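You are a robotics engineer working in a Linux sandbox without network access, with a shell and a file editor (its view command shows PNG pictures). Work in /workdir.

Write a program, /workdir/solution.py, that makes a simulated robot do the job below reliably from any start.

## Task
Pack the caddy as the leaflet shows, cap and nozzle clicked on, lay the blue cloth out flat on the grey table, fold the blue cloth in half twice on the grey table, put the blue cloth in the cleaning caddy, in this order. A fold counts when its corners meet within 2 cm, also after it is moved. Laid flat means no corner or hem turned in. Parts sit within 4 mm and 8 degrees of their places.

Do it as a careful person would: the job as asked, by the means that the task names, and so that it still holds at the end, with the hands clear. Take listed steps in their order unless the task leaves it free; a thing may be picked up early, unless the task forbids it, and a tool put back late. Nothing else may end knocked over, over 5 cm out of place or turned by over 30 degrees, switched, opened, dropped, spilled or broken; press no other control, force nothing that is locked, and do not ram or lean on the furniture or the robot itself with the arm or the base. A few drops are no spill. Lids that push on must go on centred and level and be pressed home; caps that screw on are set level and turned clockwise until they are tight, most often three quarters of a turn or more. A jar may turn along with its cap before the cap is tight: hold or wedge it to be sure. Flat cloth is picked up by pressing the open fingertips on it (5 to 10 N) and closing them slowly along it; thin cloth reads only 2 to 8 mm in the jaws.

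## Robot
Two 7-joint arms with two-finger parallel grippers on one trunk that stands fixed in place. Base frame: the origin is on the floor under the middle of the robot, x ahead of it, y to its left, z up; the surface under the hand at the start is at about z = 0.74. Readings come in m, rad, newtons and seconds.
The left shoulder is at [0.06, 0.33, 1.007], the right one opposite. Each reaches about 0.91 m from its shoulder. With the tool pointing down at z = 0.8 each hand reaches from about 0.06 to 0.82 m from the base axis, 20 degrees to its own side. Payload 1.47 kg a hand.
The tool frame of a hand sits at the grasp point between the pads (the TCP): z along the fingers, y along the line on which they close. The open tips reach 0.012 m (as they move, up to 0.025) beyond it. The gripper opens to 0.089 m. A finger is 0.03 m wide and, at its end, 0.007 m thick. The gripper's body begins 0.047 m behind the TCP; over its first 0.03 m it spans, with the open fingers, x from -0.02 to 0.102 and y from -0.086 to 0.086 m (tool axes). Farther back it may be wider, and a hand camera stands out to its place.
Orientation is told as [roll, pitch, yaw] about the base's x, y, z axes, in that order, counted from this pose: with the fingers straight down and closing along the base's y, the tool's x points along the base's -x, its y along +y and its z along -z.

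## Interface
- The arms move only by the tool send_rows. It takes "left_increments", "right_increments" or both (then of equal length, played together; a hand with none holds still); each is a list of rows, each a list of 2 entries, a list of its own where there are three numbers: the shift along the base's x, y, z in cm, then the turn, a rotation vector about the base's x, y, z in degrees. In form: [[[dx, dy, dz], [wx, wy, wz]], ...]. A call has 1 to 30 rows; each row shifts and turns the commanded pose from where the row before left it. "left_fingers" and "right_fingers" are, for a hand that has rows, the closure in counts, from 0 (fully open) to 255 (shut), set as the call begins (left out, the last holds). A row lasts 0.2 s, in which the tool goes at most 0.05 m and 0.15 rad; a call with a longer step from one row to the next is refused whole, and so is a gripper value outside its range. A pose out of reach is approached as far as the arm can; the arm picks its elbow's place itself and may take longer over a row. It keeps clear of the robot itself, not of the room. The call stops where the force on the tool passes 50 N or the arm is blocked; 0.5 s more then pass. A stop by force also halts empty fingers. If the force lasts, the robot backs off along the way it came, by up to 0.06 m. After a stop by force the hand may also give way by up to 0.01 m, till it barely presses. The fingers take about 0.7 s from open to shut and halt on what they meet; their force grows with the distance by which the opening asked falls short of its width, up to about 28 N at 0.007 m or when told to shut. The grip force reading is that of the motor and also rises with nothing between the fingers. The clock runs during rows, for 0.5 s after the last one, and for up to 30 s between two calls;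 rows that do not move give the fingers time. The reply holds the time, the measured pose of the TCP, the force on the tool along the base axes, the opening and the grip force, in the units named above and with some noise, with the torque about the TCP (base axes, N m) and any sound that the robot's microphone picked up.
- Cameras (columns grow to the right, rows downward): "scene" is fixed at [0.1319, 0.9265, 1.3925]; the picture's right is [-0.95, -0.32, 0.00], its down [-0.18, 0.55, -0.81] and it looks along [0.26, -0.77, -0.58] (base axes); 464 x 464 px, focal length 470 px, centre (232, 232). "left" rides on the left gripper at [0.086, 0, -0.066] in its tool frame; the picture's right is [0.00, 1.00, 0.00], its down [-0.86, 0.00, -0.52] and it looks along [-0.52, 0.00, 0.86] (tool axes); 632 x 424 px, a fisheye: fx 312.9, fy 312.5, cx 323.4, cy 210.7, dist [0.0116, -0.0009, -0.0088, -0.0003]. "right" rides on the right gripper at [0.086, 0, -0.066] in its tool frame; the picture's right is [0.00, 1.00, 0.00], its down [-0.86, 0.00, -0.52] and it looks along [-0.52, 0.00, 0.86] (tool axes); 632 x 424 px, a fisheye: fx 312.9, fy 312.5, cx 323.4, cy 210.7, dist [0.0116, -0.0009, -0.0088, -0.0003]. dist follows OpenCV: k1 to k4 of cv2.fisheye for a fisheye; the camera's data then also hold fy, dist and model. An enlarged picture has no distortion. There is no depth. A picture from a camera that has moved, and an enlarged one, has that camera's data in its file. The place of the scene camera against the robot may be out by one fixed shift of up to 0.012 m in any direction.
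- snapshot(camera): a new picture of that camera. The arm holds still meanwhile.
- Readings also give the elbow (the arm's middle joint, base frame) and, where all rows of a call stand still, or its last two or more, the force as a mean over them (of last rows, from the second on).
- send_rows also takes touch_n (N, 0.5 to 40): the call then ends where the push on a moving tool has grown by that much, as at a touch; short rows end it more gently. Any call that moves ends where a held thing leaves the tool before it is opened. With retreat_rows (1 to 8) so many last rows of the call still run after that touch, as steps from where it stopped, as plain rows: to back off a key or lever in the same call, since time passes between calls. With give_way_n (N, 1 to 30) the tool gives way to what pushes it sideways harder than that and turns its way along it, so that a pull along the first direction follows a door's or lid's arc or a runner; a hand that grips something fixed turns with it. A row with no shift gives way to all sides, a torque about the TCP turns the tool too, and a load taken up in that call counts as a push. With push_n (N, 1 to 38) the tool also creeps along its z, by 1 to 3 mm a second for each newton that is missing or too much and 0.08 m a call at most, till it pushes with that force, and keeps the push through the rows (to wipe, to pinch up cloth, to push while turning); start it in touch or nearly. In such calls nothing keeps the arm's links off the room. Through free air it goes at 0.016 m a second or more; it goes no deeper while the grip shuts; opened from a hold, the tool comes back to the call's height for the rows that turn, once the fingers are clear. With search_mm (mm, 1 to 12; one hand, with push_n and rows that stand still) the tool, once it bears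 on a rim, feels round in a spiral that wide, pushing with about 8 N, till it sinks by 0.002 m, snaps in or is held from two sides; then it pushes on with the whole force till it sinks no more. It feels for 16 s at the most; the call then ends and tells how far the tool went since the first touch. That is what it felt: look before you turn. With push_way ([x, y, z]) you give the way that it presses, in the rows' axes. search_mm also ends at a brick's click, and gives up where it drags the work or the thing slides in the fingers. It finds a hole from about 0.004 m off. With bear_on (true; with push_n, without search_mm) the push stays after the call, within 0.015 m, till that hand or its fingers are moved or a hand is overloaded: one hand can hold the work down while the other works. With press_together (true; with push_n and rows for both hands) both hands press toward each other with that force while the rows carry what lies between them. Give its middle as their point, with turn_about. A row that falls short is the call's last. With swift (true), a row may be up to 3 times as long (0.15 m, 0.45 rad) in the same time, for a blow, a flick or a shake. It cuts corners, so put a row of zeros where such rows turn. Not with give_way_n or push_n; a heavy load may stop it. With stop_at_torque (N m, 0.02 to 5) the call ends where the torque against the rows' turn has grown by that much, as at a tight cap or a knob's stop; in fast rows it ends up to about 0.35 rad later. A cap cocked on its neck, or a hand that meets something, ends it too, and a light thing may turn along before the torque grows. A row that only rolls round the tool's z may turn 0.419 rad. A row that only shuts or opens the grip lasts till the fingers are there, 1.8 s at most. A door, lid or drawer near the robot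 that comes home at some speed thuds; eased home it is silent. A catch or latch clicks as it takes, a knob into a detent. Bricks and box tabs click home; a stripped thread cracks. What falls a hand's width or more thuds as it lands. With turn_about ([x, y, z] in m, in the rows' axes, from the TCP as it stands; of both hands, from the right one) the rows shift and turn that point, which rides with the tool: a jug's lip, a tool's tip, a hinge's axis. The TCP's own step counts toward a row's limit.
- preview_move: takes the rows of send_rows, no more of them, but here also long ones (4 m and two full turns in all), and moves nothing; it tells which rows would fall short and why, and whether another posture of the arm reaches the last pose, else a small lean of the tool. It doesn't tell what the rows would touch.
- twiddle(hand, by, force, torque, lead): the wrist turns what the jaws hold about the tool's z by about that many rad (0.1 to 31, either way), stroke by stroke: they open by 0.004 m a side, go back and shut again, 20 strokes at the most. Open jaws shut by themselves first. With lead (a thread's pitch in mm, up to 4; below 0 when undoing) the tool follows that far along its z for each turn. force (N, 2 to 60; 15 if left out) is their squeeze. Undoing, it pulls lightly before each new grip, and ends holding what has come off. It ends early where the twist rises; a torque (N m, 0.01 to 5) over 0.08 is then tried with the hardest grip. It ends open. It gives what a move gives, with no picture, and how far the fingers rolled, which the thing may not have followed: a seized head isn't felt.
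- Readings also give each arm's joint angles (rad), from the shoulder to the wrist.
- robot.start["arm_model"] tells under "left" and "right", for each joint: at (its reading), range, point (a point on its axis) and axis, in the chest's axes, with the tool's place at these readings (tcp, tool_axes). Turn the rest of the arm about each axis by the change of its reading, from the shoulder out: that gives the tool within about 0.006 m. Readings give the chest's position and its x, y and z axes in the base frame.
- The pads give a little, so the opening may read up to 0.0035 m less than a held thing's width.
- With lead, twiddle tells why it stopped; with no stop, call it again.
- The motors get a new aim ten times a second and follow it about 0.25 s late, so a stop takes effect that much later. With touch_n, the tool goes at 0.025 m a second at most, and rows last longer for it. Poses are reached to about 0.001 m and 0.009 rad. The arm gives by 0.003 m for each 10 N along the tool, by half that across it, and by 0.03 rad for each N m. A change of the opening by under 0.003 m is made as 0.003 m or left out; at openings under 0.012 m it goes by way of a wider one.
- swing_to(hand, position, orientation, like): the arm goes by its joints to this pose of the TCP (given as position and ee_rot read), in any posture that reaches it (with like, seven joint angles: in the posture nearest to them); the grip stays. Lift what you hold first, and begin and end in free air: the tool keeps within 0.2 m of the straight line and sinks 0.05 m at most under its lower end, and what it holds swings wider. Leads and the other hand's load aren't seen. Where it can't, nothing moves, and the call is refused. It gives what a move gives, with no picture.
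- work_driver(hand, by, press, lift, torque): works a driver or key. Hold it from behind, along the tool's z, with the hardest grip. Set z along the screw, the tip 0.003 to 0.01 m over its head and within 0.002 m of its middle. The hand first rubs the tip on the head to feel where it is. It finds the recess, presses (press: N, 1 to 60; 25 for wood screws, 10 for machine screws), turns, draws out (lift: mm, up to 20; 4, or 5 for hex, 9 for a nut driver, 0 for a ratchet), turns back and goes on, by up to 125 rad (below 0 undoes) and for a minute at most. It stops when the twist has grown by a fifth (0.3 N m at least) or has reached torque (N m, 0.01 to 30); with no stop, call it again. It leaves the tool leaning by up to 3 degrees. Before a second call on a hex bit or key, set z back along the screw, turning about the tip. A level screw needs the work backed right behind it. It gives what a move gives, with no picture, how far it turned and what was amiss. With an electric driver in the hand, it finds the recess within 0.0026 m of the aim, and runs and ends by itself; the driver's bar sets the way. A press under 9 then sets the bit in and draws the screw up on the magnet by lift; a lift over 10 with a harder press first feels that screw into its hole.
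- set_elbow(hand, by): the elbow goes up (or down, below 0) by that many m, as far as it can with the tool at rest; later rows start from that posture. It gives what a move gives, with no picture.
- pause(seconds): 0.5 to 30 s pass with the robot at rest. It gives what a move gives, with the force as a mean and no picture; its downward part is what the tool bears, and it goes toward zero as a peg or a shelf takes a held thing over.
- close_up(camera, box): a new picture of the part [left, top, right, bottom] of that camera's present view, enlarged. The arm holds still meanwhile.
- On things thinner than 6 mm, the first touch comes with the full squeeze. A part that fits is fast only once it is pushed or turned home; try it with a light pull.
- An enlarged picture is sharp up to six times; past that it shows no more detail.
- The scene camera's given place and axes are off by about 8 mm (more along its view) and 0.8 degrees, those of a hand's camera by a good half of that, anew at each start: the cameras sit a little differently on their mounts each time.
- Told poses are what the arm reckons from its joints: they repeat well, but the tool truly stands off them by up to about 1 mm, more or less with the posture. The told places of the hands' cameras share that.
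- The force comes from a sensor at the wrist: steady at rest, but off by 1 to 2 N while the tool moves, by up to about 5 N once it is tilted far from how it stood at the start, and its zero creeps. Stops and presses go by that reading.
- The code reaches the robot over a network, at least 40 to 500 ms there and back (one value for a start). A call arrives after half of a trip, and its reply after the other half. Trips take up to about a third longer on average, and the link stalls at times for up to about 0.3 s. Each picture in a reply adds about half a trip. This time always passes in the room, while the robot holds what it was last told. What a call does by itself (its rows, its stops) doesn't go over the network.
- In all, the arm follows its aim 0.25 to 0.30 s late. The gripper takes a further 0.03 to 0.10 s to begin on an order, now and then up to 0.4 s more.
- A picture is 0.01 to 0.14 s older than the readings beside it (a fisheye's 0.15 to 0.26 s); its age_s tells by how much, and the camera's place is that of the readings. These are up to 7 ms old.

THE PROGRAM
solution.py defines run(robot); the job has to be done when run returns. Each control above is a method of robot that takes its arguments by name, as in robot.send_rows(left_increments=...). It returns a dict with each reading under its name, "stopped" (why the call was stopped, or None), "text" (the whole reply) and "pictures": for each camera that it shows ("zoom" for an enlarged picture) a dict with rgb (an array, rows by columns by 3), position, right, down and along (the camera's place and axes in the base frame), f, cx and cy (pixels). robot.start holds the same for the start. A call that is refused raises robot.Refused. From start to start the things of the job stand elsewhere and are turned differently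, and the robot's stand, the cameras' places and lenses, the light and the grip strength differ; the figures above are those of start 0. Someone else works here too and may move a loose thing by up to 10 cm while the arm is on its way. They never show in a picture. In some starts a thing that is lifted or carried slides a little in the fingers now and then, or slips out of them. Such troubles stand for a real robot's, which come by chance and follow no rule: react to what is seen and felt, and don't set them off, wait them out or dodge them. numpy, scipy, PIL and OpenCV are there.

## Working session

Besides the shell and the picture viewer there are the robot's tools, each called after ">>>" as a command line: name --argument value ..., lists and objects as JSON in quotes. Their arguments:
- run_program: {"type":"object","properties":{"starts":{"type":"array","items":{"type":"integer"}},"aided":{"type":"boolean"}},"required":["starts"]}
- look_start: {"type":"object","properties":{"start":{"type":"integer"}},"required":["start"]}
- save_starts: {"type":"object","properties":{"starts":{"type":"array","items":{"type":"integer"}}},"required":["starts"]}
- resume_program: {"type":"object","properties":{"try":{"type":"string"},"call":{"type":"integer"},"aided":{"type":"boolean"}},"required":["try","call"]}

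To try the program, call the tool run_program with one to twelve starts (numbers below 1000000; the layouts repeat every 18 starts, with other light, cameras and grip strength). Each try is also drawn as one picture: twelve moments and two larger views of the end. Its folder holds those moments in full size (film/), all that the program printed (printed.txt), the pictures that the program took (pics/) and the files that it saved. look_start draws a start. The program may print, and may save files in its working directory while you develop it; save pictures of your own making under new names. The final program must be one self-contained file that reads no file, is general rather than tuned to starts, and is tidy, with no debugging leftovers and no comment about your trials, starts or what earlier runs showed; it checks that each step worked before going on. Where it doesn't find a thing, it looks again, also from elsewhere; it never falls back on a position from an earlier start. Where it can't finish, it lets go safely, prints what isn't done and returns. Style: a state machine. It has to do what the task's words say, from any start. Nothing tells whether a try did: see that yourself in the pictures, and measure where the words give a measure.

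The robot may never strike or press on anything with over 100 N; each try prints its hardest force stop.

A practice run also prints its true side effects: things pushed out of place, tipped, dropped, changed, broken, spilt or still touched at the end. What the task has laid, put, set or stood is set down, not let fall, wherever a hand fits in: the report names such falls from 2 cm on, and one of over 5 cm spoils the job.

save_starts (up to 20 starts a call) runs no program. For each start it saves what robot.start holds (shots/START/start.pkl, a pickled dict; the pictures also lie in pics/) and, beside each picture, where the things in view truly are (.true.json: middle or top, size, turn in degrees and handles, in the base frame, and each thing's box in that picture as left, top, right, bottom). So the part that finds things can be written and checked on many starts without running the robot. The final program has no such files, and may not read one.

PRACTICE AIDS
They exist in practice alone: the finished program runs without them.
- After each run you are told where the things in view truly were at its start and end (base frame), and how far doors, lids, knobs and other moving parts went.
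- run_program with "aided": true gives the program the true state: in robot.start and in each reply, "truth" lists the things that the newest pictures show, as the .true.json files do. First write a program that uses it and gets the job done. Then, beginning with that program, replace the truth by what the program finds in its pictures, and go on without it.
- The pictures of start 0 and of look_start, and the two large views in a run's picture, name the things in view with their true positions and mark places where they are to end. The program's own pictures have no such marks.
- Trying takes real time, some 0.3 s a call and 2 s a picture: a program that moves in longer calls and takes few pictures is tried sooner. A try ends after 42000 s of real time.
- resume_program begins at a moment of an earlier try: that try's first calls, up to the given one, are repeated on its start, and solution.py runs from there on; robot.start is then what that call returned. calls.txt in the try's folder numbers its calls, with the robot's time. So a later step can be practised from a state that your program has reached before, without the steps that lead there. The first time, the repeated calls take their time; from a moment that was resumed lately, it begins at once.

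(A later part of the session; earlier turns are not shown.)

```bash
cd /workdir && cat src/f_cloth.py
```

```text
# ---------------------------------------------------------------- the cloth

CLOTH_SIDE, CLOTH_LEVEL, INSET = 0.35, TABLE + 0.002, 0.018


@dataclass
class Pinch:
    """A place on a hem: the hem's direction from there to the other hand's place, its outward normal, and how much it
    looks like a hem that lies flat. The hand's camera points to the other hand at a corner, elsewhere away from it."""
    point: np.ndarray
    along: np.ndarray
    out: np.ndarray
    score: float
    at_corner: bool

    def pose(self, gap=0.04, outside=0.005):
        """Fingers astride the hem, the outer one on the table, and a little way in from a corner."""
        p = self.point + INSET * self.at_corner * self.along - (gap / 2 - outside) * self.out
        return at_height(p, LOW), tool_axes(azimuth_of(self.along if self.at_corner else -self.along))


@dataclass
class Corner:
    """A corner of the cloth's outline: the two edges that leave it, clockwise and counter-clockwise round the cloth,
    and how much it looks like a corner of the hem that lies flat."""
    point: np.ndarray
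    edges: np.ndarray
    score: float = 1.0

    @property
    def outward(self):
        return -unit(self.edges.sum(0))

    def pinch(self, direction):
        """The place beside the corner on that one of its edges which runs most nearly that way."""
        along = self.edges[(self.edges @ direction).argmax()]
        out = np.cross(along, UP) * np.sign(np.cross(along, UP) @ self.outward)
        return Pinch(self.point, along, out, self.score, True)


def fit_line(points):
    """A point on the best line through the points, and its direction from the first to the last."""
    middle = points.mean(0)
    along = np.linalg.svd(points - middle, full_matrices=False)[2][0]
    return middle, along if along @ (points[-1] - points[0]) > 0 else -along


def meeting_point(first, second):
    (a, along_a), (b, along_b) = first, second
    return a + along_a * np.cross(b - a, along_b)[2] / (np.cross(along_a, along_b)[2] or 1e-9)


class Outline:
    """The cloth's outline in a picture, laid on the table: counter-clockwise, a point to the millimetre."""

    def __init__(self, view, level=CLOTH_LEVEL):
        self.view = view
        blue = cv2.morphologyEx(np.uint8(view.coloured("blue") & ~view.fingers), cv2.MORPH_OPEN, np.ones((3, 3)))
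        contours = cv2.findContours(blue, cv2.RETR_EXTERNAL, cv2.CHAIN_APPROX_NONE)[0]
        pixels = max(contours, key=cv2.contourArea, default=np.zeros((1, 1, 2), int))[:, 0]
        unseen = cv2.dilate(np.uint8(np.pad(view.fingers, 1, constant_values=True)), np.ones((9, 9)))[1:-1, 1:-1]
        points = np.c_[view.on_level(gaussian_filter1d(np.float64(pixels), 1.5, axis=0, mode="wrap"), level),
                       unseen[pixels[:, 1], pixels[:, 0]]]
        area = cv2.contourArea(np.float32(points[:, :2]), oriented=True)
        points = np.r_[points, points[:1]][::1 if area > 0 else -1]
        walked = np.r_[0, np.cumsum(np.minimum(np.linalg.norm(np.diff(points[:, :2], axis=0), axis=1), 0.01))]
        millimetres = np.arange(0, walked[-1] + 1e-9, 0.001)
        points = np.column_stack([np.interp(millimetres, walked, column) for column in points.T])
        self.points, self.seen, self.area = points[:, :3], points[:, 3] < 0.5, abs(area)

    def stretch(self, start, first, last):
        """The points from so many millimetres along the outline to so many, either way."""
        steps = (start + np.arange(first, last, np.sign(last - first))) % len(self.points)
        return self.points[steps][self.seen[steps]]

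    def unevenness(self, points):
        """How much the cloth's shade varies over those points; creases and ridges make it vary."""
        shade = self.view.sample(self.view.rgb[..., 2], points)
        shade = shade[shade > 0]
        return shade.std() / shade.mean() if len(shade) else 1.0

    def hem_at(self, index, spin):
        """The place at that point for a hand that comes along the outline counter-clockwise (1) or clockwise (-1)."""
        points = self.stretch(index, -25 * spin, 40 * spin)
        if len(points) < 45:
            return None
        middle, ahead = fit_line(points)
        out = spin * np.cross(ahead, UP)
        point = middle + (self.points[index % len(self.points)] - middle) @ ahead * ahead
        offsets = np.array(list(product(np.linspace(-0.02, 0.02, 6), np.linspace(-0.04, -0.004, 6))))
        score = 1 - np.abs((points - middle) @ out).max() / 0.005 - 4 * self.unevenness(point + offsets @ [ahead, out])
        return Pinch(point, -ahead, out, score, False)

    def corner_at(self, index, near=4, far=22):
        sides = [self.stretch(index, way * near, way * far) for way in (-1, 1)]
        if min(len(side) for side in sides) < 0.4 * (far - near):
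            return None
        lines = [fit_line(side) for side in sides]
        point, edges = meeting_point(*lines), np.array([along for _, along in lines])
        runs = []
        for way, along in zip((-1, 1), edges):
            away = self.stretch(index, way * near, way * 120) - point
            astray = np.abs(np.cross(away, along)[:, 2]) > 0.0012 + 0.08 * (away @ along)
            runs.append(away[np.r_[astray, True].argmax() - 1] @ along * ~astray[0])
        blunt = np.linalg.norm(self.points[index] - point) - 2 * self.view.grain(point)
        shares = np.array(list(product(np.linspace(0.004, 0.03, 6), repeat=2)))
        uneven = self.unevenness(point + shares[shares.sum(1) < 0.045] @ edges)
        score = (1 - abs(angle(*edges) - np.pi / 2) / 0.6 - max(blunt, 0) / 0.004 - 4 * uneven
                 - np.clip(1 - np.array(runs) / 0.045, 0, 1).sum())
        return Corner(point, edges, score)

    @cached_property
    def corners(self):
        """The places where the outline turns by about a right angle, the best first."""
        before, after = (unit(way * (np.roll(self.points, -9 * way, 0) - self.points)) for way in (-1, 1))
        turning = np.arctan2(np.cross(before, after)[:, 2], (before * after).sum(1)) * self.seen
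        peaks = np.flatnonzero((turning > 0.75) & (turning == maximum_filter1d(turning, 21, mode="wrap")))
        found = [self.corner_at(index) for index in peaks]
        return sorted((corner for corner in found if corner and corner.score > -2), key=lambda corner: -corner.score)

    def index_of(self, point):
        return int(np.linalg.norm(self.points - point, axis=1).argmin())

    def hollow(self, start, length):
        """How deep the deepest bay is in a stretch of the outline; a free hem has none."""
        points = np.float32(self.stretch(start, 0, length)[::5, :2])
        hull = cv2.convexHull(points)
        return max((cv2.pointPolygonTest(hull, (float(x), float(y)), True) for x, y in points), default=1.0)

    def corner_near(self, point, outward, within):
        """The best corner near that point which faces about that way."""
        near = [corner for corner in self.corners
                if np.linalg.norm((corner.point - point)[:2]) < within and angle(corner.outward, outward) < 0.7]
        return max(near, key=lambda corner: corner.score - 25 * np.linalg.norm((corner.point - point)[:2]),
                   default=None)

    def pinch_near(self, expected, within):
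        """The same kind of place to pinch as the expected one, near it and turned about the same way."""
        if expected.at_corner:
            corner = (self.corner_near(expected.point, expected.out - expected.along, within)
                      or self.square_corner(Corner(expected.point, np.array([expected.along, -expected.out])), 0.015))
            return corner and corner.pinch(expected.along)
        seen = self.hem_at(self.index_of(expected.point), int(np.sign(np.cross(expected.along, expected.out)[2])))
        fits = seen and np.linalg.norm(seen.point - expected.point) < within and angle(seen.out, expected.out) < 0.5
        return seen if fits else None

    def square_corner(self, expected, within):
        """Where two straight sides would meet near the expected corner, whether or not its tip is curled."""
        near = np.linalg.norm(self.points - expected.point, axis=1) < within + 0.03
        tip = int(np.where(near, self.points @ expected.outward, -9).argmax())
        corner = self.corner_at(tip, 20, 60) if near.any() else None
        fits = corner and np.linalg.norm(corner.point - expected.point) < within and abs(np.dot(*corner.edges)) < 0.3
        return corner if fits else None

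    def stray(self, point, out, along, first, last):
        """The shift from a side that leaves that point to where the outline really runs, over a stretch along it."""
        beyond, far = np.array([out, along]) @ (self.points - point).T
        near = self.seen & (np.abs(beyond) < 0.03) & (far > first) & (far < last)
        return out * (np.median(beyond[near]) if near.any() else 0.0)

    def distance_to(self, point):
        return np.linalg.norm(self.points - point, axis=1).min()

    def has_ear(self):
        """Whether a corner lies turned back on top: its raised hems draw thin dark lines well inside the four sides."""
        u, v = (np.linspace(0, 1, 180)[:, None] * side for side in self.quad.points[[1, 3]] - self.quad.points[0])
        points = self.quad.points[0] + u[:, None] + v + 0.004 * UP
        shade = np.log(np.fmax(self.view.sample(cv2.GaussianBlur(self.view.rgb[..., 2], (0, 0), 1.5), points), 0.02))
        lines = cv2.morphologyEx(shade, cv2.MORPH_BLACKHAT, cv2.getStructuringElement(cv2.MORPH_ELLIPSE, (11, 11)))
        return (lines[30:-30, 30:-30] > 0.1).sum() > 280

    @cached_property
    def quad(self):
        """The outline taken as four straight sides, if it is all in view."""
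        if self.area < 0.01 or self.seen.mean() < 0.9:
            return None
        box = cv2.boxPoints(cv2.minAreaRect(np.float32(self.points[:, :2])))
        ends = np.sort([(self.points[:, :2] @ way).argmax() for way in box - box.mean(0)])
        lengths = (np.roll(ends, -1) - ends) % len(self.points)
        sides = [self.stretch(end, 3, max(length - 3, 4)) for end, length in zip(ends, lengths)]
        if min(len(side) for side in sides) < 60:
            return None
        lines = [fit_line(side[len(side) // 8:-len(side) // 8]) for side in sides]
        points = np.array([meeting_point(lines[i - 1], lines[i]) for i in range(4)])
        dents = [np.cross(along, side - middle)[:, 2].max() for side, (middle, along) in zip(sides, lines)]
        return Quad(points, self.points[ends], np.array(dents))


@dataclass
class Quad:
    """Four sides, counter-clockwise: where they meet, the outline's tips there, and how far each is dented."""
    points: np.ndarray
    tips: np.ndarray
    dents: np.ndarray

    @property
    def centre(self):
        return self.points.mean(0)

    @property
    def lengths(self):
        return np.linalg.norm(np.roll(self.points, -1, 0) - self.points, axis=1)

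    def corner(self, direction):
        """The corner that lies most nearly that way from the middle."""
        i = int((unit(self.points - self.centre) @ direction).argmax())
        return Corner(self.points[i], unit(self.points[[i - 1, (i + 1) % 4]] - self.points[i]))

    def normal(self, direction):
        """The outward normal of the side that faces most nearly that way."""
        normals = unit(np.cross(np.roll(self.points, -1, 0) - self.points, UP))
        return normals[(normals @ direction).argmax()]

    def pinches(self, out):
        """The hands' places at the two ends of the side with that normal."""
        line = np.cross(out, UP)
        return {hand: self.corner(out + side * line).pinch(-side * line) for hand, side in SIDE.items()}

    def skew(self, out):
        """How far the side with that normal is shifted against the opposite one, towards the left hand's end."""
        left, right = (pinch.point for pinch in self.pinches(out).values())
        far_right, far_left = (pinch.point for pinch in self.pinches(-out).values())
        return (left + right - far_left - far_right) @ unit(far_left - far_right) / 2

    def measures(self, long, short, within):
        """Whether the sides are straight and of those lengths."""
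        expected = np.array([long, short] * 2)
        off = min(np.abs(self.lengths - sides).max() for sides in (expected, expected[::-1]))
        return off < within and self.dents.max() < 0.6 * within

    def is_flat(self, within):
        """A hem that is turned in shortens two sides; a corner that is turned in leaves a dent."""
        full_sized = self.lengths.min() > CLOTH_SIDE - within and self.lengths.max() < CLOTH_SIDE + 0.02
        return full_sized and self.dents.max() < within


# ---------------------------------------------------------------- how to handle the cloth

HANG, LOW = 1.12, TABLE + 0.0275
LAYING = [(-0.2335, HANG), (-0.2335, 1.1), (-0.18, 1.076), (-0.135, 1.058), (-0.1, 1.038), (0.0915, 0.82),
          (0.1315, 0.804)]
BRUSHING = [(0.1, HANG + 0.005), (0.1, 1.096), (0.07, 1.078), (0.0, 1.066), (-0.1, 1.05), (-0.16, 1.04), (-0.2, 1.09)]
HALVING = [(0.065, HANG + 0.005), (0.062, 1.096), (0.035, 1.078), (-0.04, 1.066), (-0.075, 1.052), (-0.11, 1.03),
           (-0.2, 0.915), (-0.16, 0.885), (-0.12, 0.845)]
TRAILING = [(-0.1, 1.15), (-0.1, 1.1), (-0.05, 1.03), (0.12, 0.84), (0.16, 0.804)]
TAKE_FROM_SIDE, TAKE_APART, OVERHANG = 0.0165, 0.127, 0.019
DOUBLE_PLEAT = {"left": (0.0062, 0.016), "right": (0.0045, 0.011)}
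STOWING = [(-0.141, 1.15), (-0.141, 1.04), (-0.141, 0.99), (-0.111, 0.965), (-0.061, 0.93), (0.055, 0.818),
           (0.083, 0.794)]


@dataclass
class Hem:
    """A hem stretched between the hands: a point that its middle passes over, the direction to the left hand,
    its outward normal, half the distance between the hands, and the hands that hold it short of a corner."""
    middle: np.ndarray
    line: np.ndarray
    out: np.ndarray
    half: float = 0.157
    short_hands: tuple = ()

    def poses(self, along, z):
        """Both hands' poses at that distance outward and that height; they lean forward where the reach is long."""
        poses = {}
        for hand, side in SIDE.items():
            p = at_height(self.middle + side * self.half * self.line + along * self.out, z)
            reaching = np.clip(2.5 * (np.hypot(p[0], p[1] - 0.33 * side) - 0.6) + z - HANG, 0, 0.4)
            camera = side * self.line * (1 if hand in self.short_hands else -1)
            poses[hand] = p, turn([0, -reaching, 0]) @ tool_axes(azimuth_of(camera))
        return poses

    def routes(self, stations):
        return {hand: [self.poses(*station)[hand] for station in stations] for hand in HANDS}

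    def border(self, first, last):
        """Points over the ground that the cloth covers between two stations."""
        points = box_points((first, last), (-self.half - 0.018, self.half + 0.018), (0, 0), 0.02)
        return self.middle + points @ [self.out, self.line, UP]


def hands_apart(poses):
    """The least distance between the two hands while they pinch."""
    left, right = (p + hand_shape(0.0, 0.05)[1] @ R.T for p, R in poses.values())
    return np.linalg.norm(left[:, None] - right, axis=-1).min()


def holding_poses(pinches):
    """The hands' poses once both have pinched; and the hand, if the places are so close that one is needed,
    that goes first and draws its corner back to make room."""
    poses, first = {hand: pinches[hand].pose() for hand in HANDS}, "right" if pinches["right"].at_corner else "left"
    if hands_apart(poses) > 0.04:
        return poses, None
    p, R = poses[first]
    return poses | {first: (p - 0.04 * pinches[first].along + 0.03 * UP, R)}, first


def wheeling(starts, ends):
    """Routes that take both hands from one pair of poses to another, wheeling round the point between them."""
    middles = [(poses["left"][0] + poses["right"][0]) / 2 for poses in (starts, ends)]
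    spans = [(poses["left"][0] - poses["right"][0]) / 2 for poses in (starts, ends)]
    swing = (azimuth_of(spans[1]) - azimuth_of(spans[0]) + np.pi) % (2 * np.pi) - np.pi
    routes = {hand: [] for hand in HANDS}
    for share, (hand, side) in product(np.linspace(0, 1, 7)[1:], SIDE.items()):
        half = np.interp(share, (0, 1), np.linalg.norm(spans, axis=1)) * heading(azimuth_of(spans[0]) + share * swing)
        R = turn(share * rotvec(ends[hand][1] @ starts[hand][1].T)) @ starts[hand][1]
        routes[hand].append((middles[0] + share * (middles[1] - middles[0]) + side * half, R))
    return routes


def hoisting(poses, hem):
    """Routes from the table up to where the cloth hangs before it is laid out."""
    lifted = {hand: (p + 0.05 * UP, R) for hand, (p, R) in poses.items()}
    return {hand: [lifted[hand]] + route for hand, route in wheeling(lifted, hem.poses(*LAYING[0])).items()}


def peeling(poses, centre, strip):
    """Routes that peel the flat cloth off the table by a hem, and bring it to where it hangs before the first fold."""
    span = poses["left"][0] - poses["right"][0]
    line, half = unit(at_height(span, 0)), np.linalg.norm(span) / 2
    lifted = Hem(centre, line, np.cross(UP, line), half)
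    to_middle_line = -centre[1] * lifted.out[1]
    rising = lifted.routes([(0.07, 1.0), (max(to_middle_line, 0.04), HANG + 0.01)])
    hanging = replace(strip, half=half).poses(*HALVING[0])
    turning = wheeling({hand: route[-1] for hand, route in rising.items()}, hanging)
    return {hand: [(p + 0.03 * UP, R)] + rising[hand] + turning[hand] for hand, (p, R) in poses.items()}


def by_tip(tip, R, gap, side):
    """The tool's place when the end of the pad on that side is at the tip."""
    return tip - tip_length(gap) * R[:, 2] - gap / 2 * R[:, 1] * np.sign(R[:, 1] @ side)


def side_by_side(corner, end, open_side):
    """For each hand, its place on the end of a strip and its camera's direction, away from the other hand."""
    first = "left" if open_side[1] > 0 else "right"
    return {first: (corner - TAKE_FROM_SIDE * open_side, open_side),
            other(first): (corner - (TAKE_FROM_SIDE + TAKE_APART) * open_side, -open_side)}


def under_edge(x, y, z, lean=30, gap=0.08):
    """The right hand's pose, leaning over the table's edge by so many degrees, with its lower pad's end there."""
    R = turn([0, -np.radians(lean), 0]) @ tool_axes(-np.pi / 2)
    return by_tip(np.array([x, y, z]), R, gap, -heading(0)), R


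class ClothPlanner:
    """Chooses where on the table the cloth is handled, and from which side."""

    def __init__(self, body, room):
        self.arms, self.room = body.arms, room
        heights = room.heights(cloth_top=TABLE)
        self.obstacles = Obstacles(heights)
        bare = np.uint8((heights < TABLE + 0.004) & (GRID[..., 0] < FAR_EDGE - 0.05))
        inside, outside = (cv2.distanceTransform(mask, cv2.DIST_L2, 5) for mask in (bare, 1 - bare))
        self.free = CELL * (inside - outside)

    def has_room(self, p, R, gap):
        """For each pose, whether the hand keeps clear of what stands on the table."""
        fingers, rest = hand_shape(0.0, gap)
        return ((self.obstacles.clearance(p + 0.004 * UP, R, fingers, 0.0025) > 0)
                & (self.obstacles.clearance(p, R, rest, 0.008) > 0))

    def free_run(self, p, R, shifts):
        """How many of those shifts, from the first on, a hand that is open to pinch can make."""
        return int(np.r_[self.has_room(p + shifts, np.array([R] * len(shifts)), 0.04), False].argmin())

    def ease(self, options, gap=0.05, apart=0.0):
        """For each option, a route for each hand in it: the joints' slack, less where a hand comes too near something
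        or the arms too near each other; below zero it can't be done."""
        eases, spines = [], []
        for hand in options[0]:
            p, R = (np.array(column) for column in zip(*(pose for option in options for pose in option[hand])))
            q = self.arms[hand].postures(p, R)
            slack = np.minimum(self.arms[hand].slack(q), 0.3)
            ease = np.where(self.has_room(p, R, gap), slack, -0.5).reshape(len(options), -1)
            wraps = (np.abs(np.diff(q[:, 6].reshape(ease.shape), axis=1)) > np.pi).any(1)
            eases.append(np.where(wraps, -0.5, ease.min(1)))
            spines.append(self.arms[hand].spine(q))
        if len(spines) == 2:
            distances = np.linalg.norm(spines[0][:, :, None] - spines[1][:, None], axis=-1)
            eases.append(8 * (distances.reshape(len(options), -1).min(1) - apart))
        return np.min(eases, axis=0)

    def room_for(self, points):
        return float(look_up(self.free, points).min())

    def flat_place(self, way):
        """Where to lay the cloth, away from the robot (1) or towards it (-1), and how much room it has there."""
        hems = [Hem(np.array([x, y, TABLE]), heading(yaw + np.pi / 2), way * heading(yaw)) for x, y, yaw in
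                product(np.arange(0.43, 0.545, 0.01), np.arange(-0.13, 0.17, 0.005), np.radians(range(-24, 25, 6)))]
        rooms = np.array([self.room_for(hem.border(-0.19, 0.18)) for hem in hems])
        merits = np.minimum(rooms, 0.035) - [0.08 * abs(hem.middle[0] - 0.46) + 0.03 * abs(hem.middle[1])
                                             + 0.015 * abs(hem.line[0]) for hem in hems]
        best = np.argsort(-merits)[:60]
        eases = self.ease([hems[i].routes(LAYING[::2] + [(0.185, 0.804)]) for i in best])
        i = best[np.argmax(merits[best] + 0.04 * eases - (eases < 0.03))]
        return hems[i], rooms[i]

    def strip_place(self):
        """Where the open side of the once folded cloth is to lie, so that the hands can then work side by side on it
        and push it to where the right hand can reach under the table's edge."""
        hems = []
        turns = np.radians(range(66, 85, 3))
        for x, y, turned in product(np.arange(0.41, 0.48, 0.015), np.arange(-0.09, 0.15, 0.015), turns):
            out = -heading(turned)
            hems.append(Hem(np.array([x, y, TABLE]) + CLOTH_SIDE / 4 * out, heading(turned + np.pi / 2), out))
        exits = np.array([hem.middle + (NEAR_EDGE - hem.middle[0]) / hem.line[0] * hem.line for hem in hems])
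        rooms = np.array([self.room_for(np.r_[hem.border(-0.2, 0.05), np.linspace(point, point - 0.19 * hem.out, 10)])
                          for hem, point in zip(hems, exits)])
        merits = 8 * np.minimum(rooms, 0.03) - 5 * np.maximum(-0.04 - exits[:, 1], 0)
        best = np.argsort(-merits, kind="stable")[:max((merits > 0.12).sum(), 30)]
        hems = [hems[i] for i in best]
        halving = self.ease([hem.routes(HALVING[:1] + HALVING[4::2] + [(0.01, 0.81)]) for hem in hems], apart=0.15)
        quartering = self.ease([{hand: [(at_height(place + along * hem.line, z), tool_axes(azimuth_of(camera)))
                                        for along, z in ((-0.18, LOW), (0, 0.89), (0.19, LOW + 0.01))]
                                 for hand, (place, camera) in side_by_side(hem.middle, hem.line, hem.out).items()}
                                for hem in hems])
        return hems[np.argmax(np.minimum(halving, quartering) + merits[best])]

    def side_to_lift(self, quad, strip):
        """The normal of the hem for the first fold. A cloth is never quite square: the hem should be one whose skew
        leaves the lower layer standing out at the strip's far end, where the second fold takes both layers."""
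        near, right, left = (quad.normal(heading(azimuth)) for azimuth in (np.pi, -np.pi / 2, np.pi / 2))
        if quad.skew(near) > -0.002:
            return near
        options = []
        for out in (right, left):
            poses = {hand: pinch.pose() for hand, pinch in quad.pinches(out).items()}
            options.append({hand: [poses[hand]] + route for hand, route in peeling(poses, quad.centre, strip).items()})
        return (near, right, left)[np.argmax([0.02, *np.minimum(self.ease(options, 0.04, 0.11), 0.09)])]

    def stowing(self):
        """The right hand's poses that draw the cloth, hanging by its open corner, along a diagonal of the caddy's tray,
        and the way that it goes. The cloth lands the same way up as it lay, or its layers would slide apart."""
        caddy, options = self.room.slabs[CADDY], []
        tray = caddy.place(CADDY.pockets[0].mean(0))
        for tilt, across in product(np.radians([33, 22, 10]), (1, -1)):
            way = unit(caddy.place([across, -1, 0]) - caddy.centre)
            start, aside = tray - (0.044 - 0.066 * tilt) * np.cross(UP, way), 0.027 * unit(tray - caddy.centre)
            R = tool_axes(azimuth_of(way) + np.pi / 2, tilt)
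            route = [(at_height(start + along * way + aside * (along < 0), z), R) for along, z in STOWING]
            options.append((route, way))
        eases = self.ease([{"right": route} for route, _ in options], 0.03)
        return options[int(np.argmax(np.minimum(eases, 0.15)))]
```

```bash
cd /workdir && cat exp/c1.py | head -120; echo ------; cat exp/co.py; echo -----; grep -n -i -E "FIND_CORNERS|TAKE_HEM|HANG_CLOTH|TRAIL|CHECK_FLAT|DRAW" runs/071_start230/log.txt | head -50
```

```text
def ti(v): return np.round(1000*np.asarray(v)).astype(int)
def CT():
    t=truth('blue cloth'); return (np.array(t['own_corners']),t) if t else (None,None)
def cloth_line():
    C,t=CT()
    if C is None: return ''
    d=lambda i,j:np.linalg.norm(C[i]-C[j]); sp=max(d(i,j) for i in range(4) for j in range(4))
    s='open %.2f top %d '%(t['lies_open'],1000*(t['top_z']-.74))
    if sp<.1: m=at_height(C.mean(0),C[:,2].min()); return s+'SPREAD xy %d 3d %d %s at %s'%(1000*max(np.linalg.norm((p-q)[:2]) for p in C for q in C),1000*sp,ti(C-m).tolist(),ti(m))
    for a,b,c,e in((0,3,1,2),(0,1,3,2)):
        if d(a,b)+d(c,e)<.15: return s+'MISS %d %d %s %s'%(1000*d(a,b),1000*d(c,e),ti(C[b]-C[a]),ti(C[e]-C[c]))
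    return s+'C %s'%ti(C-[0,0,.74]).tolist()
def cerr(c):
    C,t=CT()
    if c is None: return 'None'
    if C is None: return '?'
    e=np.linalg.norm((C-c.point)[:,:2],axis=1); return ('C%d%s'%(e.argmin(),ti(c.point-C[e.argmin()])[:2]) if e.min()<.025 else '--')+' s%.2f'%c.score
def _quad(s,o,*a): q=s.quad; say('      quad',None if q is None else 'len %s dents %s tips %s %s'%(ti(q.lengths),ti(q.dents),ti(np.linalg.norm(q.tips-q.points,axis=1)),[cerr(Corner(p,0,0))[:-6] for p in q.points]),'#%d'%_N[0])
wrap(Folder,'look_at_folded',_quad)
wrap(Folder,'holds_cloth',lambda s,r,hs:say('      holds',[(h[0],round(1000*s.body.gap(h),1),round(float(s.body.at(h)[2]),4)) for h in hs]))
wrap(ClothPlanner,'strip_place',lambda s,r,*a:say('      strip',r.middle-.087*r.out,'turn %d'%np.degrees(azimuth_of(-r.out))))
wrap(ClothPlanner,'stowing',lambda s,r,*a:say('      stow way %d own %s cam %d ease %.2f'%(np.degrees(azimuth_of(r[1])),np.sign(s.room.slabs[CADDY].own(s.room.slabs[CADDY].centre+r[1]))[:2],np.degrees(azimuth_of(r[0][0][1][:,0])),s.ease([{'right':r[0]}],.04)[0])))
CLOTHLIM=[4,260]
def drive2(job,state,stop=None):
    try:
        while state and state.__name__!=stop:
            b=job.body; n=state.__name__
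            if n=='after_packing': job.t0=b.reading['time_s']
            if hasattr(job,'t0'):
                say('#%d t=%.0f real=%.0f %s'%(_N[0],b.reading['time_s'],time.time()-_T0,n.upper()),'gaps %.1f %.1f apart %d'%(1000*b.gap('left'),1000*b.gap('right'),1000*np.linalg.norm(b.at('left')-b.at('right'))),cloth_line())
                if b.reading['time_s']-job.t0>CLOTHLIM[1] or job.attempts['find two corners of the cloth']>CLOTHLIM[0]: raise GiveUp('dev limit')
            else:
                h=job.trip.hand if job.trip else 'left'
                say('#%d t=%.1f real=%.0f %s %s | %s %s gap %.1f'%(_N[0],b.reading['time_s'],time.time()-_T0,n.upper(),getattr(job.part,'name',''),h[0],b.at(h),1000*b.gap(h)))
                if b.reading['time_s']>LIMIT[0] or sum(job.attempts.values())>LIMIT[1] or any(v>LIMIT[2] for k,v in job.attempts.items() if k.startswith('find')):
                    say('GIVEUP dev limit',dict(job.attempts)); print('RIGID LIMIT',job.part.name)
                    if job.held is not None: raise GiveUp('holding')
                    state=job.after_packing; continue
            try: state=state()
            except GiveUp as e:
                if hasattr(job,'t0'): raise
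                say('GIVEUP',e); print('GIVEUP',e); state=job.after_packing
    except GiveUp as e: say('GIVEUP',e); print('GIVEUP',e)
    finally: pickle.dump(_VIEWS,open('views.pkl','wb'))
    print(len(job.room.packed),'packed',job.steps_done,'done t=%.0f'%job.body.reading['time_s'],cloth_line()[:60])
class ClothOnly(Folder):
    def next_part(self): return self.after_packing
wrap(Outline,'square_corner',lambda s,r,*a:say('      square',cerr(r),'blunt %d'%(1000*s.distance_to(r.point)) if r else '',cloth_line()[14:],'#%d'%_N[0]))
wrap(Worker,'confirm_slab',lambda s,r,sl,*a:hasattr(s,'t0') and say('      confirm',r,'%.2f'%s.room.slabs[sl].score,s.room.slabs[sl].centre,(truth('cleaning caddy') or {}).get('centre')))
def rep(j,tag): say('      REP',tag,'gap %.1f z %.3f'%(1000*j.body.gap('right'),j.body.at('right')[2]),cloth_line())
wrap(Folder,'see_pinch',lambda s,r,h,*a:say('      pinch',h,cerr(r),'#%d'%_N[0]))
def _ch(s,r,pl,o):
    al=sorted([*s.whole_hems(o),*s.part_hems(o)],key=lambda h:-h[0])
    say('      choose',r.__name__,[(h[0],cerr(p),'' if p.at_corner else 'P') for h,p in s.pinches.items()],*(['out %d'%np.degrees(azimuth_of(s.hem.out)),ti(s.hem.middle)[:2]] if s.hem else []),'#%d'%_N[0],'top',*['%.2f/%d %s %s;'%(m,w,cerr(p['left'])[:2],cerr(p['right'])[:2]) for m,w,p,_ in al[:3]])
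wrap(Folder,'choose_hem',_ch)
wrap(Folder,'see_overhang',lambda s,r,e:say('      overhang',None if r is None else ti(r)[:2],'expected',ti(e)[:2],'tip',ti(s.body.at('right')-under_edge(.194,0,.7205)[0]),'C',ti(CT()[0]).tolist() if CT()[0] is not None else '','#%d'%_N[0]))
wrap(Outline,'stray',lambda s,r,p,out,*a:say('      stray %.1f'%(1000*r@out)))
------
def experiment(robot):
    CLOTHLIM[:]=[5,400]
    j=ClothOnly(robot); drive2(j,j.look_round)
-----
134:#133 t=270 real=339 FIND_CORNERS gaps 88.8 88.8 apart 468 open 0.29 top 64 C [[431, 231, 1], [338, 173, 1], [301, 52, 1], [519, 174, 4]]
137:      choose take_hem [('l', 'C3[0 1] s0.58', ''), ('r', 'C2[ 0 -1] s0.74', '')] out 0 [460  90] #138 top 0.68/1 C3 C2; 0.46/1 C3 --; 0.44/1 C3 --;
138:#138 t=277 real=355 TAKE_HEM gaps 88.8 88.8 apart 299 open 0.29 top 64 C [[431, 231, 1], [338, 173, 1], [301, 52, 1], [519, 174, 4]]
145:#144 t=294 real=395 HANG_CLOTH gaps 2.4 1.6 apart 207 open 0.28 top 57 C [[432, 231, 1], [339, 174, 1], [314, 38, 1], [511, 172, 1]]
148:#145 t=299 real=413 TRAIL_CLOTH gaps 2.4 0.0 apart 273 open 0.17 top 355 C [[182, 268, 32], [303, 197, 1], [166, 241, 83], [234, 241, 343]]
151:#150 t=316 real=467 FIND_CORNERS gaps 49.6 88.8 apart 944 open 0.35 top 55 C [[412, 73, 1], [493, -24, 1], [369, 53, 1], [501, 261, 20]]
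154:      choose take_hem [('r', '-- s0.19', ''), ('l', '-- s0.59', 'P')] out 0 [460  90] #155 top 0.34/1 -- --; 0.32/1 -- --; 0.32/1 -- --;
155:#155 t=322 real=480 TAKE_HEM gaps 88.8 88.8 apart 299 open 0.35 top 55 C [[412, 73, 1], [493, -24, 1], [369, 53, 1], [501, 261, 20]]
163:#161 t=337 real=501 HANG_CLOTH gaps 2.4 7.2 apart 223 open 0.33 top 42 C [[411, 73, 1], [505, -33, 1], [369, 46, 1], [514, 258, 20]]
167:#163 t=343 real=526 DRAW_OUT gaps 2.0 2.4 apart 274 open 0.15 top 373 C [[251, 154, 127], [220, -41, 280], [218, 75, 177], [220, 283, 237]]
168:#165 t=349 real=552 CHECK_FLAT gaps 50.4 50.0 apart 270 open 0.44 top 33 C [[419, 139, 3], [572, -67, 2], [440, 32, 1], [543, 312, 1]]
171:#170 t=355 real=560 FIND_CORNERS gaps 88.4 88.8 apart 427 open 0.44 top 33 C [[419, 139, 3], [572, -67, 2], [440, 32, 1], [543, 312, 1]]
174:      choose take_hem [('r', 'C1[-1 -1] s0.33', ''), ('l', '-- s0.59', 'P')] out 0 [460  90] #175 top 0.35/1 -- C1; 0.35/1 -- C1; 0.35/1 -- C1;
175:#175 t=359 real=570 TAKE_HEM gaps 88.4 88.8 apart 299 open 0.44 top 33 C [[419, 139, 3], [572, -67, 2], [440, 32, 1], [543, 312, 1]]
183:#186 t=381 real=620 HANG_CLOTH gaps 2.4 1.6 apart 167 open 0.40 top 39 C [[435, 145, 2], [562, -91, 2], [446, 28, 1], [586, 295, 1]]
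188:#190 t=394 real=677 DRAW_OUT gaps 2.4 1.6 apart 193 open 0.13 top 378 MISS 71 57 [-42 -45  37] [-11  56  -9]
189:#192 t=400 real=704 CHECK_FLAT gaps 49.6 50.4 apart 196 open 0.32 top 53 MISS 64 68 [ -4 -64   7] [-41  55   0]
192:#197 t=406 real=713 FIND_CORNERS gaps 88.8 88.4 apart 395 open 0.32 top 54 MISS 65 68 [ -4 -65   7] [-41  55   0]
195:      choose take_hem [('r', 'C1[0 0] s0.88', ''), ('l', '-- s0.48', 'P')] out 0 [460  90] #202 top 0.45/1 -- C1; 0.43/1 -- C1; 0.42/1 -- C1;
196:#202 t=409 real=723 TAKE_HEM gaps 88.8 88.4 apart 299 open 0.32 top 54 MISS 65 68 [ -4 -65   7] [-41  55   0]
203:#208 t=421 real=742 HANG_CLOTH gaps 2.4 2.4 apart 152 open 0.30 top 48 MISS 64 48 [  8 -64   6] [-28  40   0]
207:#210 t=426 real=765 DRAW_OUT gaps 2.4 2.4 apart 179 open 0.15 top 395 C [[229, 132, 110], [220, -17, 352], [205, 110, 202], [240, 255, 107]]
208:#212 t=432 real=797 CHECK_FLAT gaps 50.0 50.4 apart 179 open 0.31 top 54 C [[398, 89, 2], [584, -35, 2], [475, 23, 11], [470, 194, 1]]
211:#217 t=438 real=804 FIND_CORNERS gaps 88.8 88.8 apart 412 open 0.31 top 54 C [[398, 89, 2], [584, -35, 2], [475, 23, 11], [470, 194, 1]]
214:      choose take_hem [('l', '-- s0.02', ''), ('r', '-- s0.31', 'P')] out 0 [460  90] #222 top 0.34/-1 C3 C0; 0.32/-1 -- --; 0.31/-1 -- C0;
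215:#222 t=441 real=816 TAKE_HEM gaps 88.8 88.8 apart 299 open 0.31 top 54 C [[398, 89, 2], [584, -35, 2], [475, 23, 11], [470, 194, 1]]
222:#228 t=456 real=842 HANG_CLOTH gaps 2.8 2.4 apart 195 open 0.30 top 38 C [[402, 98, 2], [583, -29, 2], [482, 21, 1], [459, 203, 3]]
227:#232 t=469 real=899 DRAW_OUT gaps 2.8 2.4 apart 217 open 0.12 top 381 C [[209, 87, 92], [267, -29, 230], [218, 119, 229], [243, 245, 265]]
228:#234 t=475 real=923 CHECK_FLAT gaps 50.8 50.0 apart 217 open 0.41 top 42 C [[375, 78, 3], [514, -43, 4], [470, 129, 29], [588, 192, 1]]
231:#239 t=481 real=929 FIND_CORNERS gaps 88.8 88.8 apart 425 open 0.41 top 42 C [[375, 78, 3], [514, -43, 4], [470, 129, 29], [588, 192, 1]]
234:      choose take_hem [('r', 'C1[0 0] s0.50', ''), ('l', '-- s0.58', 'P')] out 0 [460  90] #244 top 0.40/1 -- C1; 0.39/1 -- C1; 0.39/1 -- C1;
235:#244 t=485 real=940 TAKE_HEM gaps 88.8 88.8 apart 301 open 0.41 top 42 C [[375, 78, 3], [514, -43, 4], [470, 129, 29], [588, 192, 1]]
242:#250 t=502 real=974 HANG_CLOTH gaps 2.4 3.2 apart 192 open 0.40 top 42 C [[381, 88, 3], [512, -27, 3], [484, 142, 25], [600, 191, 1]]
246:#252 t=508 real=1002 DRAW_OUT gaps 2.4 2.8 apart 290 open 0.17 top 375 C [[228, 110, 108], [226, -71, 354], [204, 211, 207], [180, 276, 200]]
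247:#254 t=515 real=1027 CHECK_FLAT gaps 50.0 50.0 apart 287 open 0.46 top 43 C [[388, 93, 2], [593, -30, 17], [477, 223, 5], [507, 314, 29]]
250:#259 t=521 real=1035 FIND_CORNERS gaps 88.8 88.8 apart 456 open 0.46 top 43 C [[388, 93, 2], [593, -30, 17], [477, 223, 5], [508, 314, 29]]
253:      choose take_hem [('r', '-- s0.03', ''), ('l', '-- s0.58', 'P')] out 0 [460  90] #264 top 0.37/-1 -- C0; 0.35/-1 C0 --; 0.35/-1 C2 C0;
254:#264 t=525 real=1047 TAKE_HEM gaps 88.8 88.8 apart 299 open 0.46 top 43 C [[388, 93, 2], [593, -30, 17], [477, 223, 5], [508, 314, 29]]
262:#275 t=548 real=1106 HANG_CLOTH gaps 2.4 2.4 apart 216 open 0.45 top 45 C [[404, 88, 2], [593, -65, 1], [500, 208, 3], [537, 302, 13]]
267:#279 t=562 real=1174 DRAW_OUT gaps 2.4 2.4 apart 228 open 0.13 top 385 C [[214, 58, 118], [210, -92, 324], [223, 205, 207], [173, 185, 214]]
268:#281 t=568 real=1198 CHECK_FLAT gaps 50.4 50.8 apart 229 open 0.45 top 42 C [[387, 42, 3], [583, -79, 10], [452, 197, 9], [453, 222, 4]]
271:#286 t=575 real=1205 FIND_CORNERS gaps 88.8 88.8 apart 408 open 0.45 top 42 C [[387, 42, 3], [583, -79, 10], [452, 197, 9], [453, 222, 4]]
274:      choose take_hem [('l', '-- s0.10', ''), ('r', '-- s0.53', 'P')] out 0 [460  95] #291 top 0.36/-1 C2 C0; 0.33/-1 C0 --; 0.32/-1 C0 --;
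275:#291 t=578 real=1215 TAKE_HEM gaps 88.8 88.8 apart 299 open 0.45 top 42 C [[387, 42, 3], [583, -79, 10], [452, 197, 9], [453, 222, 4]]
282:#297 t=593 real=1233 HANG_CLOTH gaps 4.0 2.4 apart 212 open 0.43 top 47 C [[397, 38, 3], [612, -69, 8], [463, 200, 3], [475, 227, 10]]
```

```bash
cd /workdir && cat t/ld.py; cat t/vs.py; cat t/cs.py; cat t/mock.py; cat t/ed.py
```

```text
import sys,glob,json,pickle,os,time
for _f in sorted(glob.glob('/workdir/src/[a-f]_*.py')):
    if 'old' not in _f: exec(compile(open(_f).read(),_f,'exec'))
np.set_printoptions(precision=4,suppress=True,linewidth=200)
def shots(run):
    calls=[]; last=None
    for c in pickle.load(open(f'/workdir/runs/{run}/calls.pkl','rb')):
        if 'left_position' in c[3]: last=c[3]
        if c[1] in('snapshot','close_up'): calls.append((c[0],c[1],c[2],{**(last or {}),**c[3]}))
    files=[f for f in sorted(glob.glob(f'/workdir/runs/{run}/pics/*.png'),key=lambda f:int(os.path.basename(f).split('_')[0])) if not os.path.basename(f).startswith('000_')]
    out=[]
    for c,f in zip(calls,files):
        d=json.load(open(f[:-4]+'.json')); d['rgb']=cv2.imread(f)[:,:,::-1].copy(); h=c[2]['camera']; r=c[3]
        pose=None if h=='scene' else (np.array(r[h+'_position']),Rotation.from_euler('xyz',r[h+'_ee_rot']).as_matrix()@TOOL_DOWN)
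        out.append(dict(pic=d,hand=h,pose=pose,file=f,reading=r,n=c[0],args=c[2]))
    return out
def sample(img,px):
    px=np.asarray(px,np.float32); sh=px.shape[:-1]; p=px.reshape(-1,sh[-1],2)
    return cv2.remap(img,p[...,0],p[...,1],cv2.INTER_LINEAR,borderMode=cv2.BORDER_REPLICATE).reshape(sh+img.shape[2:])
CAM=np.array([.0864,0,-.066])
def corrected(s,m):
    v=View(s['pic']); R=s['pose'][1]; v.origin=v.origin+R@m[:3]; v.axes=v.axes@turn(R@m[3:6]).T
    if len(m)>6: v.focal=v.focal*(1+m[6])
    return v

def calibrated(run,cache={}):
    S=shots(run); out={}
    for h in HANDS:
        own=[s for s in S if s['hand']==h]; grey=table_grey(View(own[0]['pic']))
        m0=rough_mount(View(own[0]['pic'],own[0]['pose'],grey=grey)); m,met=fine_mount([s['pic'] for s in own[3:5]],own[3]['pose'],m0,grey); out[h]=(m0,m,met,grey)
        for s in own: s['view']=View(s['pic'],s['pose'],m,grey)
    return S,out
NAMES=['screen spray','air blower','spray cap','blower nozzle','keyboard brush']
def partviews(S):
    out={n:[] for n in NAMES}; k=-1
    for s in S[10:]:
        if s['hand']=='right': k+=1
        else: out[NAMES[k]].append(s)
    return out
def load20(st):
    f=f'/workdir/t/c{st}.pkl'; S=shots(f'020_start{st}')
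    if not os.path.exists(f): pickle.dump(calibrated(f'020_start{st}')[1],open(f,'wb'))
    o=pickle.load(open(f,'rb'))
    for s in S: s['view']=View(s['pic'],s['pose'],o[s['hand']][1],o[s['hand']][3])
    return S,pickle.load(open(f'/workdir/runs/020_start{st}/T.pkl','rb'))
PN=dict(zip(NAMES,(SPRAY,BLOWER,CAP,NOZZLE,BRUSH)))
def overlay(v,p,size=500,margin=25):
    im=np.uint8(np.clip(v.rgb*140,0,255))[:,:,::-1].copy(); P,N=p.outline(v); off,fall=edge_offsets(v,p.part.edge_image(v,p.cover(v)),P,N,.0015)
    px=v.pixels(P); a=v.pixels(p.rings()).reshape(-1,2); lo,hi=a.min(0)-margin,a.max(0)+margin; w=(hi-lo).max(); lo=(lo+hi)/2-w/2; k=size/w
    im=cv2.warpAffine(im,np.float32([[k,0,-lo[0]*k],[0,k,-lo[1]*k]]),(size,size))
    for q,o,f in zip(px,off,fall): cv2.circle(im,tuple(np.int32((q-lo)*k+.5)),1,(255,255,255) if abs(o)<.0003 and f>.05 else (255,0,255) if f>.05 else (255,128,0),-1)
    return im
def tile(ims,cols,f='/workdir/v/a.png'):
    ims=ims+[0*ims[0]]*(-len(ims)%cols); cv2.imwrite(f,np.vstack([np.hstack(ims[i:i+cols]) for i in range(0,len(ims),cols)]))
def views(run):
    """call number -> (View, truth dict)"""
    V=pickle.load(open(f'/workdir/runs/{run}/views.pkl','rb')); S={s['n']:s for s in shots(run)}; out={}
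    for n,h,tool,gap,m,g,T in V:
        v=View(S[n]['pic'],tool,m,g,gap); v.file=S[n]['file']; v.hand=h; out[n]=(v,{t['name']:t for t in (T or []) if 'centre' in t})
    return out
def plain(v,size=400):
    im=np.uint8(np.clip(v.rgb*140,0,255))[:,:,::-1].copy(); k=size/max(im.shape[:2]); im=cv2.resize(im,None,fx=k,fy=k,interpolation=cv2.INTER_AREA)
    return cv2.copyMakeBorder(im,0,size-im.shape[0],0,size-im.shape[1],cv2.BORDER_CONSTANT)
def label(im,t): cv2.putText(im,str(t),(3,14),0,.5,(0,0,0),3); cv2.putText(im,str(t),(3,14),0,.5,(255,255,255),1); return im
def uviews(run,only=None):
    """unaided run: call -> View without mount correction or tool pose"""
    calls=[int(l.split()[0]) for l in open(f'/workdir/runs/{run}/calls.txt') if l.split()[-1] in('snapshot','close_up')]
    fs=[f for f in sorted(glob.glob(f'/workdir/runs/{run}/pics/*.png'),key=lambda f:int(os.path.basename(f).split('_')[0])) if not os.path.basename(f).startswith('000_')]
    def pic(f):
        d=json.load(open(f[:-4]+'.json')); d['rgb']=cv2.imread(f)[:,:,::-1].copy(); return d
    greys={h:table_grey(View(pic([f for f in fs if h in f][0]))) for h in HANDS}; out={}
    for n,f in zip(calls,fs):
        if only is not None and n not in only: continue
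        d=pic(f); h=d.get('camera') or d.get('of') or ('left' if 'left' in f else 'right')
        out[n]=View(d,grey=greys[h if h in greys else 'right']); out[n].meta={k:v for k,v in d.items() if k!='rgb'}
    return out
exec(open('/workdir/t/ld.py').read())
# vs.py cols size run:n,n ...
cols,size=int(sys.argv[1]),int(sys.argv[2]); ims=[]
for a in sys.argv[3:]:
    run,ns=a.split(':'); V=views(run); keys=sorted(V)
    for n in ns.split(','):
        n=int(n); n=keys[n] if n<0 else n
        if n not in V: print('no',n,keys); continue
        v,T=V[n]; im=plain(v,size); k=size/max(v.size)
        for i,c in enumerate(T.get('blue cloth',{}).get('own_corners',[])):
            q=v.pixels(c)*k; cv2.circle(im,(int(q[0]),int(q[1])),2,(0,0,255),-1); cv2.putText(im,str(i),(int(q[0])+3,int(q[1])-3),0,.4,(0,255,255))
        ims.append(label(im,run[4:].replace('start','')+':%d'%n))
tile(ims,cols)
import re,glob,sys
for f in sorted(glob.glob('runs/%s*/log.txt'%sys.argv[1])):
    out=[]
    for l in open(f):
        l=re.sub(r'\s+',' ',l).strip()
        m=re.match(r'#\d+ t=\d+ real=\d+ ([A-Z_]+) gaps (\S+) (\S+) apart (\d+)(.*)',l)
        if l.startswith('lift side'): out.append('sk'+l.split()[-1]+('' if abs(int(l.split()[2]))>150 else 'S'))
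        if 'STOP' in l and 'passed' in l: out.append('!F')
        if not m: continue
        n,r=m.group(1),m.group(5)
        if n=='DRAW_OUT': out.append('L%s'%m.group(4))
        if n=='CHECK_FIRST_FOLD': out.append('F1'+(re.search(r'MISS \d+ \d+ (.*)',r).group(1).replace('[ ','[').replace('] [','|') if 'MISS' in r else '?'))
        if n=='CLOSE_SECOND_FOLD': out.append('g%s/%s'%m.group(2,3))
        if n in('CHECK_SECOND_FOLD','FINISH'): out.append(('F2' if n[0]=='C' else 'END')+('(%s,%s)'%re.search(r'xy (\d+) 3d (\d+)',r).groups() if 'SPREAD' in r else '?'))
        if n=='UNFOLD': out.append('U')
        if n=='DRAW_CLEAR': out.append('D')
        if n=='TAKE_HEM': out.append('T')
        if n=='TRAIL_CLOTH': out.append('TR')
        if n=='DRAW_OUT' and min(map(float,m.group(2,3)))<.8: out.append('LOST')
        if n=='HANG_CLOTH' and out[-1:]==['U']: out.append('u%s/%s'%m.group(2,3))
        if n=='FIND_CORNERS': out.append('.')
    print(f[5:-8].replace('_start','_'),' '.join(out))
__name__='x'; exec(open('/workdir/t/free.py').read())
for f in ('g_pack','h_fold','i_run'): exec(compile(open('/workdir/src/%s.py'%f).read(),f,'exec'))
import copy,traceback
class Fake:
    class Refused(Exception): pass
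    def __init__(s,n): s.start=pickle.load(open(f'/workdir/shots/{n}/start.pkl','rb')); s.r={k:v for k,v in s.start.items() if k!='pictures'}; s.arms={h:Arm(s.start,h) for h in HANDS}; s.hold=.003
    def set(s,h,p,R):
        s.r[h+'_position']=list(p); s.r[h+'_ee_rot']=list(Rotation.from_matrix(R@TOOL_DOWN).as_euler('xyz')); q=s.arms[h].posture(p,R)
        if not np.isnan(q[0]): s.r[h+'_joint angles']=list(q)
    def send_rows(s,**k):
        s.r=dict(s.r)
        for h in HANDS:
            if h+'_increments' not in k: continue
            p=np.array(s.r[h+'_position']); R=Rotation.from_euler('xyz',s.r[h+'_ee_rot']).as_matrix()@TOOL_DOWN
            for d,w in k[h+'_increments']:
                assert np.linalg.norm(d)<=5.001 and np.linalg.norm(w)<=8.6,(d,w); p=p+np.array(d)/100; R=turn(np.radians(w))@R
            s.set(h,p,R)
            if h+'_fingers' in k: s.r[h+'_finger_gap']=max(FULL_GAP*(1-k[h+'_fingers']/255),s.hold)
        return {**s.r,'stopped':None,'text':''}
    def swing_to(s,hand,position,orientation,like): s.r=dict(s.r); s.set(hand,np.array(position),Rotation.from_euler('xyz',orientation).as_matrix()@TOOL_DOWN); return {**s.r,'stopped':None,'text':''}
    def snapshot(s,camera): return {'pictures':{camera:s.start['pictures'][camera]},'stopped':None,'text':''}
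    def close_up(s,camera,box): return {'pictures':{'zoom':s.start['pictures'][camera]},'stopped':None,'text':''}
def job(n):
    f=Fake(n); j=Folder(f); j.room=room_of(n)
    for h in HANDS:
        pic=f.start['pictures'][h]; j.cameras.mounts[h]=np.zeros(6); j.cameras.greys[h]=table_grey(View(pic)); j.cameras.lenses[h]=View(pic,j.body.pose(h),np.zeros(6),j.cameras.greys[h])
    return j
def go(j,f,*a):
    t=time.time()
    try: r=f(*a); print(f.__name__,'->',getattr(r,'__name__',r),'%.1fs'%(time.time()-t),end=' | '); return r
    except GiveUp as e: print(f.__name__,'GiveUp',e)
    except Exception: traceback.print_exc()
if sys.argv[0].endswith('mock.py'):
  for n in (0,1,8):
    j=job(n); O={h:Outline(j.cameras.lenses['left']) for h in HANDS}; j.after_packing()
    s=go(j,j.choose_hem,j.planner(),O)
    if j.hem:
        j.pinches={'right':j.pinches.get('right') or j.pinches['left']}; j.see_pinch=lambda *a:True; go(j,j.draw_clear); go(j,j.hang_cloth); go(j,j.draw_out)
    go(j,j.widen_gap); j.part=NOZZLE; j.room.parts[NOZZLE]=Placed(NOZZLE,at_height(j.room.slabs[BOARD].place([.05,0,0]),TABLE+NOZZLE.radius),heading(j.room.slabs[BOARD].yaw+np.pi/2)); go(j,j.make_room)
    j.body.move('right',*under_edge(.207,-.02,.745,38,.006),gap=0); go(j,j.hoist_folded); go(j,j.stow_folded); go(j,j.check_stowed); go(j,j.put_cloth_down); go(j,j.let_everything_go); print()
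def sub(f,a,b,n=1):
    s=open(f).read(); assert s.count(a)>=1,(f,a); open(f,'w').write(s.replace(a,b) if n==0 else s.replace(a,b,n))
def func(f,name,new):
    """replace a def (method or function) by new text"""
    import re
    s=open(f).read(); m=re.search(r'^( *)def %s\('%name,s,re.M); assert m,(f,name); ind=len(m.group(1)); lines=s[m.start():].split('\n'); k=1
    while k<len(lines) and (not lines[k].strip() or len(lines[k])-len(lines[k].lstrip())>ind): k+=1
    while not lines[k-1].strip(): k-=1
    open(f,'w').write(s[:m.start()]+new.strip('\n')+'\n'+'\n'.join(lines[k:]))
A,B,C,D,E,F,G,H=['/workdir/src/'+n+'.py' for n in('a_base','b_sight','c_parts','d_room','e_plan','f_cloth','g_pack','h_fold')]
```

```bash
cd /workdir && sed -n 134,160p runs/071_start230/log.txt | cut -c1-200; python3 t/vs.py 4 380 071_start230:137,138,140,141,154,155,174,175,201,202,221,222
```

```text
#133 t=270 real=339 FIND_CORNERS gaps 88.8 88.8 apart 468 open 0.29 top 64 C [[431, 231, 1], [338, 173, 1], [301, 52, 1], [519, 174, 4]]
      slab tan True [ 0.4569 -0.3035  0.769 ] 120 0.88
      slab wood True [0.4216 0.3727 0.758 ] 83 0.91
      choose take_hem [('l', 'C3[0 1] s0.58', ''), ('r', 'C2[ 0 -1] s0.74', '')] out 0 [460  90] #138 top 0.68/1 C3 C2; 0.46/1 C3 --; 0.44/1 C3 --;
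#138 t=277 real=355 TAKE_HEM gaps 88.8 88.8 apart 299 open 0.29 top 64 C [[431, 231, 1], [338, 173, 1], [301, 52, 1], [519, 174, 4]]
      holds [('l', 88.8, 1.046)]
      holds [('r', 88.8, 1.0458)]
      pinch left C3[0 3] s0.22 #140
      pinch right C2[ 1 -1] s0.17 #141
      holds [('l', 2.4, 0.7671)]
      holds [('r', 1.6, 0.7669)]
#144 t=294 real=395 HANG_CLOTH gaps 2.4 1.6 apart 207 open 0.28 top 57 C [[432, 231, 1], [339, 174, 1], [314, 38, 1], [511, 172, 1]]
      holds [('l', 2.4, 1.114), ('r', 0.0, 1.1143)]
      holds [('l', 2.4, 1.114), ('r', 0.0, 1.1143)]
#145 t=299 real=413 TRAIL_CLOTH gaps 2.4 0.0 apart 273 open 0.17 top 355 C [[182, 268, 32], [303, 197, 1], [166, 241, 83], [234, 241, 343]]
      holds [('l', 2.4, 1.114)]
      holds [('r', 0.0, 1.1143)]
#150 t=316 real=467 FIND_CORNERS gaps 49.6 88.8 apart 944 open 0.35 top 55 C [[412, 73, 1], [493, -24, 1], [369, 53, 1], [501, 261, 20]]
      slab tan True [ 0.4568 -0.3037  0.769 ] 120 0.96
      slab wood True [0.4215 0.3726 0.758 ] 83 0.96
      choose take_hem [('r', '-- s0.19', ''), ('l', '-- s0.59', 'P')] out 0 [460  90] #155 top 0.34/1 -- --; 0.32/1 -- --; 0.32/1 -- --;
#155 t=322 real=480 TAKE_HEM gaps 88.8 88.8 apart 299 open 0.35 top 55 C [[412, 73, 1], [493, -24, 1], [369, 53, 1], [501, 261, 20]]
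      holds [('r', 88.8, 1.045)]
      holds [('l', 88.8, 1.0469)]
      square -- s-2.47 blunt 3 55 C [[412, 73, 1], [493, -24, 1], [369, 53, 1], [501, 261, 20]] #157
      pinch right -- s-2.47 #157
      pinch left -- s-0.42 #158
```

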